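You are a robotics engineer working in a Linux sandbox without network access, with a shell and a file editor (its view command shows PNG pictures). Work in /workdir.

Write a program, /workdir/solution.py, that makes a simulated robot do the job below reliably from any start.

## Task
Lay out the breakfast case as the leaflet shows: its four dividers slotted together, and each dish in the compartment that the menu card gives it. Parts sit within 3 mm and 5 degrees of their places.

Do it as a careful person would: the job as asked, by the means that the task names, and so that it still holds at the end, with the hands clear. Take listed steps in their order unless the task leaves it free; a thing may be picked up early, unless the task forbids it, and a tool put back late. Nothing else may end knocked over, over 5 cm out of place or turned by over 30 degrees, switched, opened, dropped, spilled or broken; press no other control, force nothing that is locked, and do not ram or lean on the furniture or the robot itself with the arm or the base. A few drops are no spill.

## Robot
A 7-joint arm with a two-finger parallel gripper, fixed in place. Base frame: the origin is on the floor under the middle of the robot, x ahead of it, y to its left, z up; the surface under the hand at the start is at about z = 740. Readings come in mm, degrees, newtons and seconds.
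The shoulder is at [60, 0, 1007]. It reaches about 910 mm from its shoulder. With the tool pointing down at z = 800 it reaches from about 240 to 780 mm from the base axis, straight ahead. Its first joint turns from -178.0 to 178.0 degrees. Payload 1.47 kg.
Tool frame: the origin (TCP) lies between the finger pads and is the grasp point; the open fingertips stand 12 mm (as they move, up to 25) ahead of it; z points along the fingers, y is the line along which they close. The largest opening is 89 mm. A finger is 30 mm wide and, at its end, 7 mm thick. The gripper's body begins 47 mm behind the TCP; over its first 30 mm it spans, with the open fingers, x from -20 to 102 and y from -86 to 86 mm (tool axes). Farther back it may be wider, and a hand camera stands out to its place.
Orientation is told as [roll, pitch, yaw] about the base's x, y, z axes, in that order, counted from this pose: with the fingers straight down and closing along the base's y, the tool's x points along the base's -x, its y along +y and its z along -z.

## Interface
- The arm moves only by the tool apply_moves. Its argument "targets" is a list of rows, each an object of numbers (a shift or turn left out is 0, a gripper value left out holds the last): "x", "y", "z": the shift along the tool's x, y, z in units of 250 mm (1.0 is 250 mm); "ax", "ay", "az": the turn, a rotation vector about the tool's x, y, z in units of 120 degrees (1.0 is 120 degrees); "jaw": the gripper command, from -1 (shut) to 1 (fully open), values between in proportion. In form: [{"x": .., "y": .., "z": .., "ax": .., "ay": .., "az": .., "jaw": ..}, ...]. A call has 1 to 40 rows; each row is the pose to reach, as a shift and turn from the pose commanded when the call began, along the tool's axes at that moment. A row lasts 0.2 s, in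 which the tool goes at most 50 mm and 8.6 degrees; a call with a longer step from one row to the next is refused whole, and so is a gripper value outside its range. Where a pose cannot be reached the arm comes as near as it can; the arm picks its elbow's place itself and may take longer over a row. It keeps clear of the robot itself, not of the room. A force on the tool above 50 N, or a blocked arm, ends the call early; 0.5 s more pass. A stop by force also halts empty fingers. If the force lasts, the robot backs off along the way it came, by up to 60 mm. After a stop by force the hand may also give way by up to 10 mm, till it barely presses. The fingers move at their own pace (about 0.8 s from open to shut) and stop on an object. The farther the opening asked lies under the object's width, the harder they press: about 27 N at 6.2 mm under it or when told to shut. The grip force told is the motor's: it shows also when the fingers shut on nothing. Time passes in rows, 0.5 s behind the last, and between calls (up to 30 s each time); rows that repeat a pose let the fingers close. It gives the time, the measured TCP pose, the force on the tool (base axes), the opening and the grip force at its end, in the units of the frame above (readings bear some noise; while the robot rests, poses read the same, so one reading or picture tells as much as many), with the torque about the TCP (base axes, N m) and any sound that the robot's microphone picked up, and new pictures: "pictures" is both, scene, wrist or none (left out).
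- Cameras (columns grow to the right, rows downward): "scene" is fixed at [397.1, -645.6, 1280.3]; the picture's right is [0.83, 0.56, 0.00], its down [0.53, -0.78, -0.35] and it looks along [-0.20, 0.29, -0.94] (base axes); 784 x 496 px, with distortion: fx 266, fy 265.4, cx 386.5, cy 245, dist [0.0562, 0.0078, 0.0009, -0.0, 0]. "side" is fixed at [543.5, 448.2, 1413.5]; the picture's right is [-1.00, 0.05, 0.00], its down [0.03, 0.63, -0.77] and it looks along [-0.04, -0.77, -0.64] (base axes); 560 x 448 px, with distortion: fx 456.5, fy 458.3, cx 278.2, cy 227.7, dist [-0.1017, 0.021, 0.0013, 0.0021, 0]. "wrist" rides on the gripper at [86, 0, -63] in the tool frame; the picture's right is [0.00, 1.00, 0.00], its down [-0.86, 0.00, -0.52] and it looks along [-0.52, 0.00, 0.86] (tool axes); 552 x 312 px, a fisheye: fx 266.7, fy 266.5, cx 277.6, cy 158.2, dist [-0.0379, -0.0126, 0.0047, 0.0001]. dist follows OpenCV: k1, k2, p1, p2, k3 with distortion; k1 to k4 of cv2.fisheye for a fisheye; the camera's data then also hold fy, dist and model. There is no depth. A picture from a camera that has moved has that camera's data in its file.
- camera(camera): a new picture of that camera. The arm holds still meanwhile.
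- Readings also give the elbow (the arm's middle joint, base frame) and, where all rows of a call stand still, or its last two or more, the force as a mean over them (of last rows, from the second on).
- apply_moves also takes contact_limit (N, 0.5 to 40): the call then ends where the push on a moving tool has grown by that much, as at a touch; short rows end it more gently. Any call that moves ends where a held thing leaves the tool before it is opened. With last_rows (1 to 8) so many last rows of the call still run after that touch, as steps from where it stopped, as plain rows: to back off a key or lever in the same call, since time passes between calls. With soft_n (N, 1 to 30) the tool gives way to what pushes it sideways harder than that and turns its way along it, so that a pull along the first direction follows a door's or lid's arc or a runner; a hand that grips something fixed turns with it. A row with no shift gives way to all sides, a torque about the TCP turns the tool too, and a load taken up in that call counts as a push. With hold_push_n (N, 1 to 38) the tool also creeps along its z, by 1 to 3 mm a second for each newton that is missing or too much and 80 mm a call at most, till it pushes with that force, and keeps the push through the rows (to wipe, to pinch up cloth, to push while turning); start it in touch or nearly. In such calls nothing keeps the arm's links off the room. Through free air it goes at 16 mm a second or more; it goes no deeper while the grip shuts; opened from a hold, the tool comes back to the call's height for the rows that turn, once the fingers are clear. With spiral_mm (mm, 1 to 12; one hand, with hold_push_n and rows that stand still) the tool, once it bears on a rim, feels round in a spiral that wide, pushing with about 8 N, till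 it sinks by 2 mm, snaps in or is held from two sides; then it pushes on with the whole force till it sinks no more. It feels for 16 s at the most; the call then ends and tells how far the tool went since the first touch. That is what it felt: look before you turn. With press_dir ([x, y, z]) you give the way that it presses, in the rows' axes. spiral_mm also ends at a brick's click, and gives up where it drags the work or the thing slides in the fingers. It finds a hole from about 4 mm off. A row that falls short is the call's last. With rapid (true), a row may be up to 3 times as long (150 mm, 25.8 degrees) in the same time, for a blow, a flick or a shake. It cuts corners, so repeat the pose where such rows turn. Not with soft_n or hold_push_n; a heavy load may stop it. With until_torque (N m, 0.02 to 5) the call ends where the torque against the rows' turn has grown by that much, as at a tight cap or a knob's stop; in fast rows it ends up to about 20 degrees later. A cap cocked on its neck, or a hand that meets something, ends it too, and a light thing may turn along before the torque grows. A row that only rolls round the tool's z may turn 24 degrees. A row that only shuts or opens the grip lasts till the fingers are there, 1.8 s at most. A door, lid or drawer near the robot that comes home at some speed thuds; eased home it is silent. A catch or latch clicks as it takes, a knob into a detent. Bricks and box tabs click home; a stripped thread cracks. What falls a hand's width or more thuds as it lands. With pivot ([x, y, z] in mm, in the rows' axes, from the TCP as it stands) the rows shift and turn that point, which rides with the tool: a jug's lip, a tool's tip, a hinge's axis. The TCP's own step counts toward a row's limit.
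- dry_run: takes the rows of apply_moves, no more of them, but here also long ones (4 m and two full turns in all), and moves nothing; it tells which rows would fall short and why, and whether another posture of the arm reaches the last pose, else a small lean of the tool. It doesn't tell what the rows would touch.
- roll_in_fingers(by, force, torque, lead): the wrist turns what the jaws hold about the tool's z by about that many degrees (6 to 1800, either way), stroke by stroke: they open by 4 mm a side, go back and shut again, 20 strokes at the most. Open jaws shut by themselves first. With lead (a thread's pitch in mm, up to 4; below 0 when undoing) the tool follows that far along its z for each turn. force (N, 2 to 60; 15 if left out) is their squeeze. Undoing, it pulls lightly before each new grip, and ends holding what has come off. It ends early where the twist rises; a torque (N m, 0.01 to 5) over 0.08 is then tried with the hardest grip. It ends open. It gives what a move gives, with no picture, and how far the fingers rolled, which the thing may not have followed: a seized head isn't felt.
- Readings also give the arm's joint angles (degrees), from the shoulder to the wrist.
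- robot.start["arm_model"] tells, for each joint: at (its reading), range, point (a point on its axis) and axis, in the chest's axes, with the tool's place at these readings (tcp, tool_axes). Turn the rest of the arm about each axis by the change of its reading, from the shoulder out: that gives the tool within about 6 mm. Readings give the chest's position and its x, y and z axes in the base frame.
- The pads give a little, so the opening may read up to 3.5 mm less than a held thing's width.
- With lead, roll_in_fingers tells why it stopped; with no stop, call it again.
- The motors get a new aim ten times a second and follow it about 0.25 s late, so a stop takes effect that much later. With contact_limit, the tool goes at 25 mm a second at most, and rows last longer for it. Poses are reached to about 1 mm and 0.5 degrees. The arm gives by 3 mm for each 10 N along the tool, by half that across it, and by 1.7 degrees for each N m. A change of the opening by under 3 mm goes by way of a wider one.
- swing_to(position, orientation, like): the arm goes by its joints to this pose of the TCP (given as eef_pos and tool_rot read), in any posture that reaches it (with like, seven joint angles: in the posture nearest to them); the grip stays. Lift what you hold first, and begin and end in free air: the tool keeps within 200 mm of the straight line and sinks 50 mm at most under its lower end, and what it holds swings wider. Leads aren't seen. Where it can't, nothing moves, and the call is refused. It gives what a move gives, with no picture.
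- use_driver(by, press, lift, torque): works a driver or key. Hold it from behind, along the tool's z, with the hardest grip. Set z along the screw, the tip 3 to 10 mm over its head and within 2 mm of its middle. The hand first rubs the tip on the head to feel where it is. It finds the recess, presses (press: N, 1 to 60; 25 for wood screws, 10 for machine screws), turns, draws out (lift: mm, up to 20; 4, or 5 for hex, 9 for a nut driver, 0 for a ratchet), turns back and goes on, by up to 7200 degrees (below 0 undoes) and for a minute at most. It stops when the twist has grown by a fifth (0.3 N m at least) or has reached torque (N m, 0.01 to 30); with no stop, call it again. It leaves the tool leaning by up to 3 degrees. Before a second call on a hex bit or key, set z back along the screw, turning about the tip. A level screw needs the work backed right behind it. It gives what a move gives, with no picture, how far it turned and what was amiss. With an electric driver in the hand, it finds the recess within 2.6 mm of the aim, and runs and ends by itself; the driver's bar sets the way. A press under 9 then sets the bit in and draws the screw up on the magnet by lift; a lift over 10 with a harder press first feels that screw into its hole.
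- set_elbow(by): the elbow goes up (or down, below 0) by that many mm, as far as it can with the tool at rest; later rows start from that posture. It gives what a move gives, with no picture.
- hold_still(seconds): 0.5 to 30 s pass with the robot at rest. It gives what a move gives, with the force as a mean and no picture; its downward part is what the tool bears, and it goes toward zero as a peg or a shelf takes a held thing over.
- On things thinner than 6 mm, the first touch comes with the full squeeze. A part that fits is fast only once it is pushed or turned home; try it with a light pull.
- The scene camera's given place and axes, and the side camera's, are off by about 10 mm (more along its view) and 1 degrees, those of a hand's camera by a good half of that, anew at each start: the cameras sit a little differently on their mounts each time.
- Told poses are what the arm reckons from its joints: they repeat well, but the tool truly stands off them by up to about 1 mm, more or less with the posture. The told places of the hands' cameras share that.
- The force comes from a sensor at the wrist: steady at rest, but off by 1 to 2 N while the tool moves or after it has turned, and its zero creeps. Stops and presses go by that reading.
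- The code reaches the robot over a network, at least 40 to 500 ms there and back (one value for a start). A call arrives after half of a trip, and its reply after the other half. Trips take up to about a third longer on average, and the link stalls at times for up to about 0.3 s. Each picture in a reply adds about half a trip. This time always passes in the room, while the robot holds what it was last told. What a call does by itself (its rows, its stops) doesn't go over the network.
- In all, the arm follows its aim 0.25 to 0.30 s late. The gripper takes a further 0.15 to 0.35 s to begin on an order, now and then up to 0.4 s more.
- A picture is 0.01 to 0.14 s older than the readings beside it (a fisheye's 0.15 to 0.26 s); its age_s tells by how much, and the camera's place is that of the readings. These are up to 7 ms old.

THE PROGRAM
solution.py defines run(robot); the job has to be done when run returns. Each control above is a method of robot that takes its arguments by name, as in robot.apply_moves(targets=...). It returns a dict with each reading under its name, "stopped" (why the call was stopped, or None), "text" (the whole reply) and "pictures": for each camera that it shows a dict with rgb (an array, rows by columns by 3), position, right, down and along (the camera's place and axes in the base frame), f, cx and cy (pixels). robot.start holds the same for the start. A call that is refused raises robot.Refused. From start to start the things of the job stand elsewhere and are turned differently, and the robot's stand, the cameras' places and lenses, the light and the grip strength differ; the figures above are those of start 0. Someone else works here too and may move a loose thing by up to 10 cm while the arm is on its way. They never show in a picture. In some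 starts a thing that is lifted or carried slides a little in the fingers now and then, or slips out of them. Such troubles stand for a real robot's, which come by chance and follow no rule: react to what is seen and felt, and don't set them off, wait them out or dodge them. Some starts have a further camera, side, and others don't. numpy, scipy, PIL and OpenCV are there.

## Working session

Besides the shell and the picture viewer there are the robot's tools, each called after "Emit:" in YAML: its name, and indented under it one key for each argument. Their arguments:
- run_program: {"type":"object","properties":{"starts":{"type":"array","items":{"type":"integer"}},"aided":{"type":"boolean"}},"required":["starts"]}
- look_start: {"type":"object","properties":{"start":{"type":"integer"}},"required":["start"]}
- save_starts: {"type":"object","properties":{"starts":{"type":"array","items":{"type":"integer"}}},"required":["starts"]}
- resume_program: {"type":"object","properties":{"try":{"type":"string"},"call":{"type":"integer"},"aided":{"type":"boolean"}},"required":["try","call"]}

Start 0 reads:
t: 0.0
eef_pos: [167.4, -444.4, 993.1]
tool_rot: [0.0, 0.0, -0.1]
wrist_force: [0.0, 0.0, 0.0]
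moment: [0.0, 0.0, 0.0]
gripper_width: 88.8
finger_force: 0.0
joint angles: [-76.5, -3.3, 0.1, 116.3, 0.0, 67.0, 103.7]
elbow: [67.9, -34.8, 1303.0]
chest position: [-0.1, -0.1, 1007.1]
chest axes: [[1.0, -0.0002, 0.0], [0.0002, 1.0, 0.0], [0.0, 0.0, 1.0]]
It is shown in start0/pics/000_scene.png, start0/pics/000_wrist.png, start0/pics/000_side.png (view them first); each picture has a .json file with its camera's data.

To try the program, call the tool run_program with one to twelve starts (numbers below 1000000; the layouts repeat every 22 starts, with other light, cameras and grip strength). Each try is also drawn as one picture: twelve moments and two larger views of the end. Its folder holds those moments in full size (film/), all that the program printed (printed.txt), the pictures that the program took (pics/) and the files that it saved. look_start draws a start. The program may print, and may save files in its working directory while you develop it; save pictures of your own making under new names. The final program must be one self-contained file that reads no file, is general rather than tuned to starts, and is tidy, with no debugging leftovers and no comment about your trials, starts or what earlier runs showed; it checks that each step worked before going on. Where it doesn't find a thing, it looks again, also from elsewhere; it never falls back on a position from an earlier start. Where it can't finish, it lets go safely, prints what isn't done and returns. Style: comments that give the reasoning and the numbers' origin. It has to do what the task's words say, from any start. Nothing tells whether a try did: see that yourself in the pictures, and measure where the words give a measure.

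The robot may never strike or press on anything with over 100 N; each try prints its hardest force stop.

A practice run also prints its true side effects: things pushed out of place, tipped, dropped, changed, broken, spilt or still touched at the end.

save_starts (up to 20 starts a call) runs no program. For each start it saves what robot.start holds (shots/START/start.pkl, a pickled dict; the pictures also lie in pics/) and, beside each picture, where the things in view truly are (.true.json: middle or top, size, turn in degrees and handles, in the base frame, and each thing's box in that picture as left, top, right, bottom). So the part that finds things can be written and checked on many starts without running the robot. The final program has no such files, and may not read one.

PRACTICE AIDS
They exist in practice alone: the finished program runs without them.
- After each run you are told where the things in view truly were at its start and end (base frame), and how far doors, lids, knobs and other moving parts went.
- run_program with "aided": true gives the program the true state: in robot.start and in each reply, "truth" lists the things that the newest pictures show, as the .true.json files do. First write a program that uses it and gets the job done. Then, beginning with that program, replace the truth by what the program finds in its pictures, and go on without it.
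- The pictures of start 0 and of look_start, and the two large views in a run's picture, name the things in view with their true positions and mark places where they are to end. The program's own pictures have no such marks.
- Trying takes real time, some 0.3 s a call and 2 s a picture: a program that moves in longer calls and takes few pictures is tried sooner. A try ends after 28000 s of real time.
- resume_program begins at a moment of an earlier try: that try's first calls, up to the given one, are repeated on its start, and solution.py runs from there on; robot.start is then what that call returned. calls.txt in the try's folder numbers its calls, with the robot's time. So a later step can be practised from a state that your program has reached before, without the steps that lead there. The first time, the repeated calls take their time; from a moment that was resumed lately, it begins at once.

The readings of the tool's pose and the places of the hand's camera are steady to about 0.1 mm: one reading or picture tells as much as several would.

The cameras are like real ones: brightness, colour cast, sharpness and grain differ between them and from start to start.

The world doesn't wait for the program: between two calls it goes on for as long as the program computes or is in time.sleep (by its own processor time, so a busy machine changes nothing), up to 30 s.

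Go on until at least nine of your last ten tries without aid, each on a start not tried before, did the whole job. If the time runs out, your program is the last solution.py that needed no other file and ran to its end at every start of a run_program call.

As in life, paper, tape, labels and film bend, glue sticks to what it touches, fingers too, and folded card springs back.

```bash
cd /workdir; ls -laR . | head -50; cat start0/pics/*.json; nproc; free -g; python3 -c "import cv2, scipy, numpy; print(cv2.__version__, scipy.__version__, numpy.__version__)"; pip list 2>/dev/null
```

```text
.:
total 16
drwxr-xr-x  4 agent agent 4096 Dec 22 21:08 .
drwxr-xr-x 22 root  root  4096 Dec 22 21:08 ..
drwxr-xr-x  2 agent agent 4096 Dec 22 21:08 pics
drwxr-xr-x  3 agent agent 4096 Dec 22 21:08 start0

./pics:
total 8
drwxr-xr-x 2 agent agent 4096 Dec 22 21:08 .
drwxr-xr-x 4 agent agent 4096 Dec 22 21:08 ..

./start0:
total 12
drwxr-xr-x 3 agent agent 4096 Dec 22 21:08 .
drwxr-xr-x 4 agent agent 4096 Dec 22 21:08 ..
drwxr-xr-x 2 agent agent 4096 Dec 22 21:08 pics

./start0/pics:
total 1112
drwxr-xr-x 2 agent agent   4096 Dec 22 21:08 .
drwxr-xr-x 3 agent agent   4096 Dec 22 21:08 ..
-rw-r--r-- 1 agent agent    269 Jan  1  1970 000_scene.json
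-rw-r--r-- 1 agent agent 503030 Jan  1  1970 000_scene.png
-rw-r--r-- 1 agent agent    273 Jan  1  1970 000_side.json
-rw-r--r-- 1 agent agent 380417 Jan  1  1970 000_side.png
-rw-r--r-- 1 agent agent    272 Jan  1  1970 000_wrist.json
-rw-r--r-- 1 agent agent 232242 Jan  1  1970 000_wrist.png
{"position": [397.1, -645.6, 1280.3], "right": [0.8276, 0.5613, 0.0], "down": [0.5262, -0.7759, -0.348], "along": [-0.1953, 0.288, -0.9375], "f": 266.0, "cx": 386.5, "cy": 245.0, "fy": 265.4, "dist": [0.0562, 0.0078, 0.0009, -0.0, 0], "model": "radial", "age_s": 0.092}{"position": [543.5, 448.2, 1413.5], "right": [-0.9985, 0.0548, 0.0], "down": [0.0348, 0.6343, -0.7723], "along": [-0.0423, -0.7711, -0.6353], "f": 456.5, "cx": 278.2, "cy": 227.7, "fy": 458.3, "dist": [-0.1017, 0.021, 0.0013, 0.0021, 0], "model": "radial", "age_s": 0.069}{"position": [80.6, -445.3, 1056.8], "right": [0.0017, 1.0, -0.0006], "down": [0.8567, -0.0012, 0.5159], "along": [0.5159, -0.0013, -0.8567], "f": 266.7, "cx": 277.6, "cy": 158.2, "fy": 266.5, "dist": [-0.0379, -0.0126, 0.0047, 0.0001], "model": "fisheye", "age_s": 0.231}2
               total        used        free      shared  buff/cache   available
Mem:               3           0           3           0           0           3
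Swap:              0           0           0
4.12.0 1.16.1 2.3.5
```

View /workdir/start0/pics/000_scene.png

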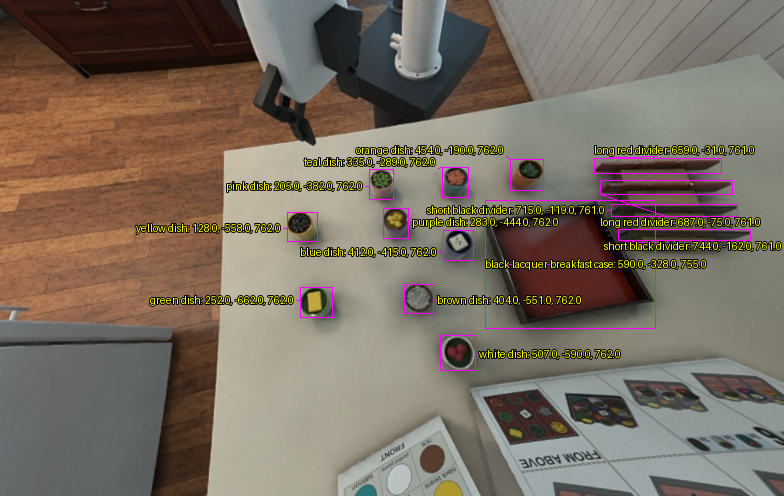

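View /workdir/start0/pics/000_wrist.png

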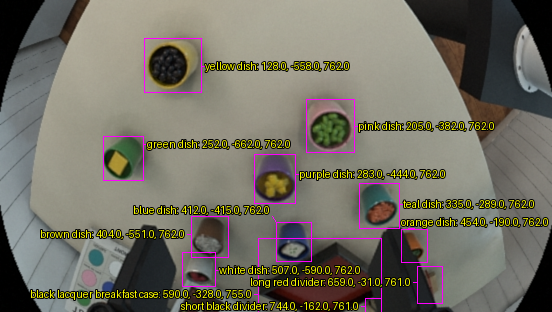

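View /workdir/start0/pics/000_side.png

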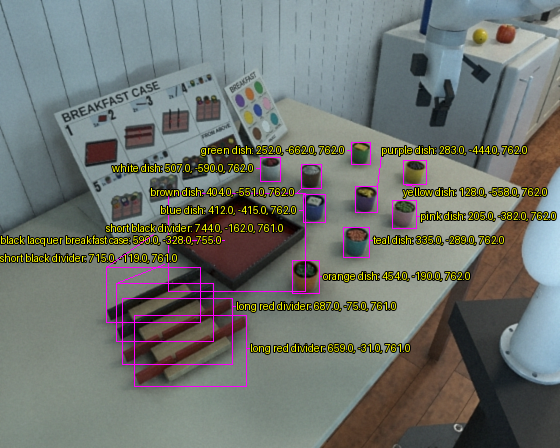

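Emit:
save_starts:
  starts: [0,1,2,3,4,5,6,7,8,9,10,11,12,13,14,15,16,17,18,19]

```text
shots/0: start.pkl, pics/000_scene.true.json, pics/000_wrist.true.json, pics/000_side.true.json
shots/1: start.pkl, pics/000_scene.true.json, pics/000_wrist.true.json, pics/000_side.true.json
shots/2: start.pkl, pics/000_scene.true.json, pics/000_wrist.true.json, pics/000_side.true.json
shots/3: start.pkl, pics/000_scene.true.json, pics/000_wrist.true.json, pics/000_side.true.json
shots/4: start.pkl, pics/000_scene.true.json, pics/000_wrist.true.json, pics/000_side.true.json
shots/5: start.pkl, pics/000_scene.true.json, pics/000_wrist.true.json, pics/000_side.true.json
shots/6: start.pkl, pics/000_scene.true.json, pics/000_wrist.true.json, pics/000_side.true.json
shots/7: start.pkl, pics/000_scene.true.json, pics/000_wrist.true.json, pics/000_side.true.json
shots/8: start.pkl, pics/000_scene.true.json, pics/000_wrist.true.json, pics/000_side.true.json
shots/9: start.pkl, pics/000_scene.true.json, pics/000_wrist.true.json, pics/000_side.true.json
shots/10: start.pkl, pics/000_scene.true.json, pics/000_wrist.true.json, pics/000_side.true.json
shots/11: start.pkl, pics/000_scene.true.json, pics/000_wrist.true.json, pics/000_side.true.json
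shots/12: start.pkl, pics/000_scene.true.json, pics/000_wrist.true.json, pics/000_side.true.json
shots/13: start.pkl, pics/000_scene.true.json, pics/000_wrist.true.json, pics/000_side.true.json
shots/14: start.pkl, pics/000_scene.true.json, pics/000_wrist.true.json, pics/000_side.true.json
shots/15: start.pkl, pics/000_scene.true.json, pics/000_wrist.true.json, pics/000_side.true.json
shots/16: start.pkl, pics/000_scene.true.json, pics/000_wrist.true.json, pics/000_side.true.json
shots/17: start.pkl, pics/000_scene.true.json, pics/000_wrist.true.json, pics/000_side.true.json
shots/18: start.pkl, pics/000_scene.true.json, pics/000_wrist.true.json, pics/000_side.true.json
shots/19: start.pkl, pics/000_scene.true.json, pics/000_wrist.true.json, pics/000_side.true.json
```

Emit:
save_starts:
  starts: [20,21,22,23,24,25,26,27,28,29,30,31,32,33,34,35,36,37,38,39]

```text
shots/20: start.pkl, pics/000_scene.true.json, pics/000_wrist.true.json, pics/000_side.true.json
shots/21: start.pkl, pics/000_scene.true.json, pics/000_wrist.true.json, pics/000_side.true.json
shots/22: start.pkl, pics/000_scene.true.json, pics/000_wrist.true.json, pics/000_side.true.json
shots/23: start.pkl, pics/000_scene.true.json, pics/000_wrist.true.json, pics/000_side.true.json
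shots/24: start.pkl, pics/000_scene.true.json, pics/000_wrist.true.json, pics/000_side.true.json
shots/25: start.pkl, pics/000_scene.true.json, pics/000_wrist.true.json, pics/000_side.true.json
shots/26: start.pkl, pics/000_scene.true.json, pics/000_wrist.true.json, pics/000_side.true.json
shots/27: start.pkl, pics/000_scene.true.json, pics/000_wrist.true.json, pics/000_side.true.json
shots/28: start.pkl, pics/000_scene.true.json, pics/000_wrist.true.json, pics/000_side.true.json
shots/29: start.pkl, pics/000_scene.true.json, pics/000_wrist.true.json, pics/000_side.true.json
shots/30: start.pkl, pics/000_scene.true.json, pics/000_wrist.true.json, pics/000_side.true.json
shots/31: start.pkl, pics/000_scene.true.json, pics/000_wrist.true.json, pics/000_side.true.json
shots/32: start.pkl, pics/000_scene.true.json, pics/000_wrist.true.json, pics/000_side.true.json
shots/33: start.pkl, pics/000_scene.true.json, pics/000_wrist.true.json, pics/000_side.true.json
shots/34: start.pkl, pics/000_scene.true.json, pics/000_wrist.true.json, pics/000_side.true.json
shots/35: start.pkl, pics/000_scene.true.json, pics/000_wrist.true.json, pics/000_side.true.json
shots/36: start.pkl, pics/000_scene.true.json, pics/000_wrist.true.json, pics/000_side.true.json
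shots/37: start.pkl, pics/000_scene.true.json, pics/000_wrist.true.json, pics/000_side.true.json
shots/38: start.pkl, pics/000_scene.true.json, pics/000_wrist.true.json, pics/000_side.true.json
shots/39: start.pkl, pics/000_scene.true.json, pics/000_wrist.true.json, pics/000_side.true.json
```

```bash
cd /workdir; ls shots/0 shots/0/pics; cat shots/0/pics/000_scene.true.json; python3 -c "
import pickle
d=pickle.load(open('shots/0/start.pkl','rb'))
for k,v in d.items():
    if k=='pictures':
        for c,p in v.items(): print(c,{a:(b if a!='rgb' else b.shape) for a,b in p.items()})
    else: print(k,v)
"
```

```text
shots/0:
pics
start.pkl

shots/0/pics:
000_scene.json
000_scene.png
000_scene.true.json
000_side.json
000_side.png
000_side.true.json
000_wrist.json
000_wrist.png
000_wrist.true.json
{"time_s": 0.0, "things": [{"name": "black lacquer breakfast case", "centre": [590.0, -328.0, 755.0], "size": [222.0, 204.0, 30.0], "yaw": -135.0, "tilt": 0, "foot_top_z": [740.0, 770.0], "box": [485, 200, 655, 328]}, {"name": "long red divider", "centre": [659.0, -31.0, 761.0], "size": [209.0, 6.0, 26.0], "yaw": -147.0, "tilt": 0, "foot_top_z": [748.0, 774.0], "box": [594, 158, 721, 173]}, {"name": "short black divider", "centre": [715.0, -119.0, 761.0], "size": [190.0, 6.0, 26.0], "yaw": -147.0, "tilt": 0, "foot_top_z": [748.0, 774.0], "box": [611, 204, 737, 216]}, {"name": "long red divider", "centre": [687.0, -75.0, 761.0], "size": [209.0, 6.0, 26.0], "yaw": -147.0, "tilt": 0, "foot_top_z": [748.0, 774.0], "box": [600, 180, 732, 194]}, {"name": "short black divider", "centre": [744.0, -162.0, 761.0], "size": [190.0, 6.0, 26.0], "yaw": -147.0, "tilt": 0, "foot_top_z": [748.0, 774.0], "box": [618, 229, 750, 240]}, {"name": "brown dish", "centre": [404.0, -551.0, 762.0], "size":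 [52.0, 52.0, 45.0], "yaw": -64.0, "tilt": 0, "foot_top_z": [740.0, 785.0], "box": [404, 284, 433, 313]}, {"name": "white dish", "centre": [507.0, -590.0, 762.0], "size": [52.0, 52.0, 45.0], "yaw": -65.0, "tilt": 0, "foot_top_z": [740.0, 785.0], "box": [440, 335, 475, 370]}, {"name": "teal dish", "centre": [335.0, -289.0, 762.0], "size": [52.0, 52.0, 45.0], "yaw": -97.0, "tilt": 0, "foot_top_z": [740.0, 785.0], "box": [442, 167, 468, 197]}, {"name": "yellow dish", "centre": [128.0, -558.0, 762.0], "size": [52.0, 52.0, 45.0], "yaw": -108.0, "tilt": 0, "foot_top_z": [740.0, 785.0], "box": [287, 212, 317, 241]}, {"name": "blue dish", "centre": [412.0, -415.0, 762.0], "size": [52.0, 52.0, 45.0], "yaw": 42.0, "tilt": 0, "foot_top_z": [740.0, 785.0], "box": [443, 230, 473, 260]}, {"name": "pink dish", "centre": [205.0, -382.0, 762.0], "size": [52.0, 52.0, 45.0], "yaw": -85.0, "tilt": 0, "foot_top_z": [740.0, 785.0], "box": [369, 169, 393, 199]}, {"name": "purple dish", "centre": [283.0, -444.0, 762.0], "size": [52.0, 52.0, 45.0], "yaw": 142.0, "tilt": 0, "foot_top_z": [740.0, 785.0], "box": [383, 208, 408, 238]}, {"name": "orange dish", "centre": [454.0, -190.0, 762.0], "size": [52.0, 52.0, 45.0], "yaw": -150.0, "tilt": 0, "foot_top_z": [740.0, 785.0], "box": [510, 159, 543, 190]}, {"name": "green dish", "centre": [252.0, -662.0, 762.0], "size": [52.0, 52.0, 45.0], "yaw": 166.0, "tilt": 0, "foot_top_z": [740.0, 785.0], "box": [300, 287, 332, 317]}]}stopped None
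text t: 0.0
eef_pos: [167.4, -444.4, 993.1]
tool_rot: [0.0, 0.0, -0.1]
wrist_force: [0.0, 0.0, 0.0]
moment: [0.0, 0.0, 0.0]
gripper_width: 88.8
finger_force: 0.0
joint angles: [-76.5, -3.3, 0.1, 116.3, 0.0, 67.0, 103.7]
elbow: [67.9, -34.8, 1303.0]
chest position: [-0.1, -0.1, 1007.1]
chest axes: [[1.0, -0.0002, 0.0], [0.0002, 1.0, 0.0], [0.0, 0.0, 1.0]]
t 0.0
eef_pos [167.4, -444.4, 993.1]
tool_rot [0.0, 0.0, -0.1]
wrist_force [0.0, 0.0, 0.0]
moment [0.0, 0.0, 0.0]
gripper_width 88.8
finger_force 0.0
joint angles [-76.5, -3.3, 0.1, 116.3, 0.0, 67.0, 103.7]
elbow [67.9, -34.8, 1303.0]
chest position [-0.1, -0.1, 1007.1]
chest axes [[1.0, -0.0002, 0.0], [0.0002, 1.0, 0.0], [0.0, 0.0, 1.0]]
scene {'position': array([ 397.1, -645.6, 1280.3]), 'right': array([0.8276, 0.5613, 0.    ]), 'down': array([ 0.5262, -0.7759, -0.348 ]), 'along': array([-0.1953,  0.288 , -0.9375]), 'f': 266.0, 'cx': 386.5, 'cy': 245.0, 'fy': 265.4, 'dist': array([ 0.0562,  0.0078,  0.0009, -0.    ,  0.    ]), 'model': 'radial', 'age_s': 0.092, 'rgb': (496, 784, 3)}
wrist {'position': array([  80.6, -445.3, 1056.8]), 'right': array([ 1.7e-03,  1.0e+00, -6.0e-04]), 'down': array([ 0.8567, -0.0012,  0.5159]), 'along': array([ 0.5159, -0.0013, -0.8567]), 'f': 266.7, 'cx': 277.6, 'cy': 158.2, 'fy': 266.5, 'dist': array([-0.0379, -0.0126,  0.0047,  0.0001]), 'model': 'fisheye', 'age_s': 0.231, 'rgb': (312, 552, 3)}
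side {'position': array([ 543.5,  448.2, 1413.5]), 'right': array([-0.9985,  0.0548,  0.    ]), 'down': array([ 0.0348,  0.6343, -0.7723]), 'along': array([-0.0423, -0.7711, -0.6353]), 'f': 456.5, 'cx': 278.2, 'cy': 227.7, 'fy': 458.3, 'dist': array([-0.1017,  0.021 ,  0.0013,  0.0021,  0.    ]), 'model': 'radial', 'age_s': 0.069, 'rgb': (448, 560, 3)}
arm_model {'at': [-76.49, -3.28, 0.08, 116.27, 0.01, 67.01, 103.67], 'range': [[-175.0, 175.0], [-116.0, 118.0], [-175.0, 175.0], [-3.0, 181.0], [-175.0, 175.0], [-95.0, 178.0], [-175.0, 175.0]], 'point': [[60.0, 0.0, 0.0], [60.0, 0.0, 0.0], [56.1, 16.3, 292.5], [68.4, -34.6, 295.5], [149.6, -370.5, 233.1], [149.6, -370.5, 233.1], [167.5, -444.4, 136.1]], 'axis': [[0.0, 0.0, 1.0], [0.9723, 0.2337, 0.0], [-0.0134, 0.0556, 0.9984], [0.972, 0.235, -0.0001], [0.2164, -0.8948, -0.3905], [0.972, 0.235, 0.0], [0.0001, -0.0001, -1.0]], 'slides': [False, False, False, False, False, False, False], 'tcp': [167.5, -444.4, -13.7], 'tool_axes': [[-1.0, 0.0013, -0.0001], [0.0013, 1.0, -0.0001], [0.0001, -0.0001, -1.0]]}
```

```bash
cd /workdir; mkdir -p v; python3 -c "
import cv2, numpy as np
for k in range(3):
    ims=[cv2.imread(f'shots/{i}/pics/000_scene.png') for i in range(k*6,k*6+6)]
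    cv2.imwrite(f'v/sc{k}.png',np.vstack([np.hstack(ims[j:j+2]) for j in (0,2,4)]))
for k in range(2):
    ims=[cv2.imread(f'shots/{i}/pics/000_side.png') for i in range(k*9,k*9+9)]
    cv2.imwrite(f'v/si{k}.png',np.vstack([np.hstack(ims[j:j+3]) for j in (0,3,6)]))
im=cv2.imread('shots/0/pics/000_side.png')
cv2.imwrite('v/a.png',cv2.resize(im[50:400,40:340],None,fx=4,fy=4,interpolation=cv2.INTER_CUBIC))
"
```

```text
(no output)
```

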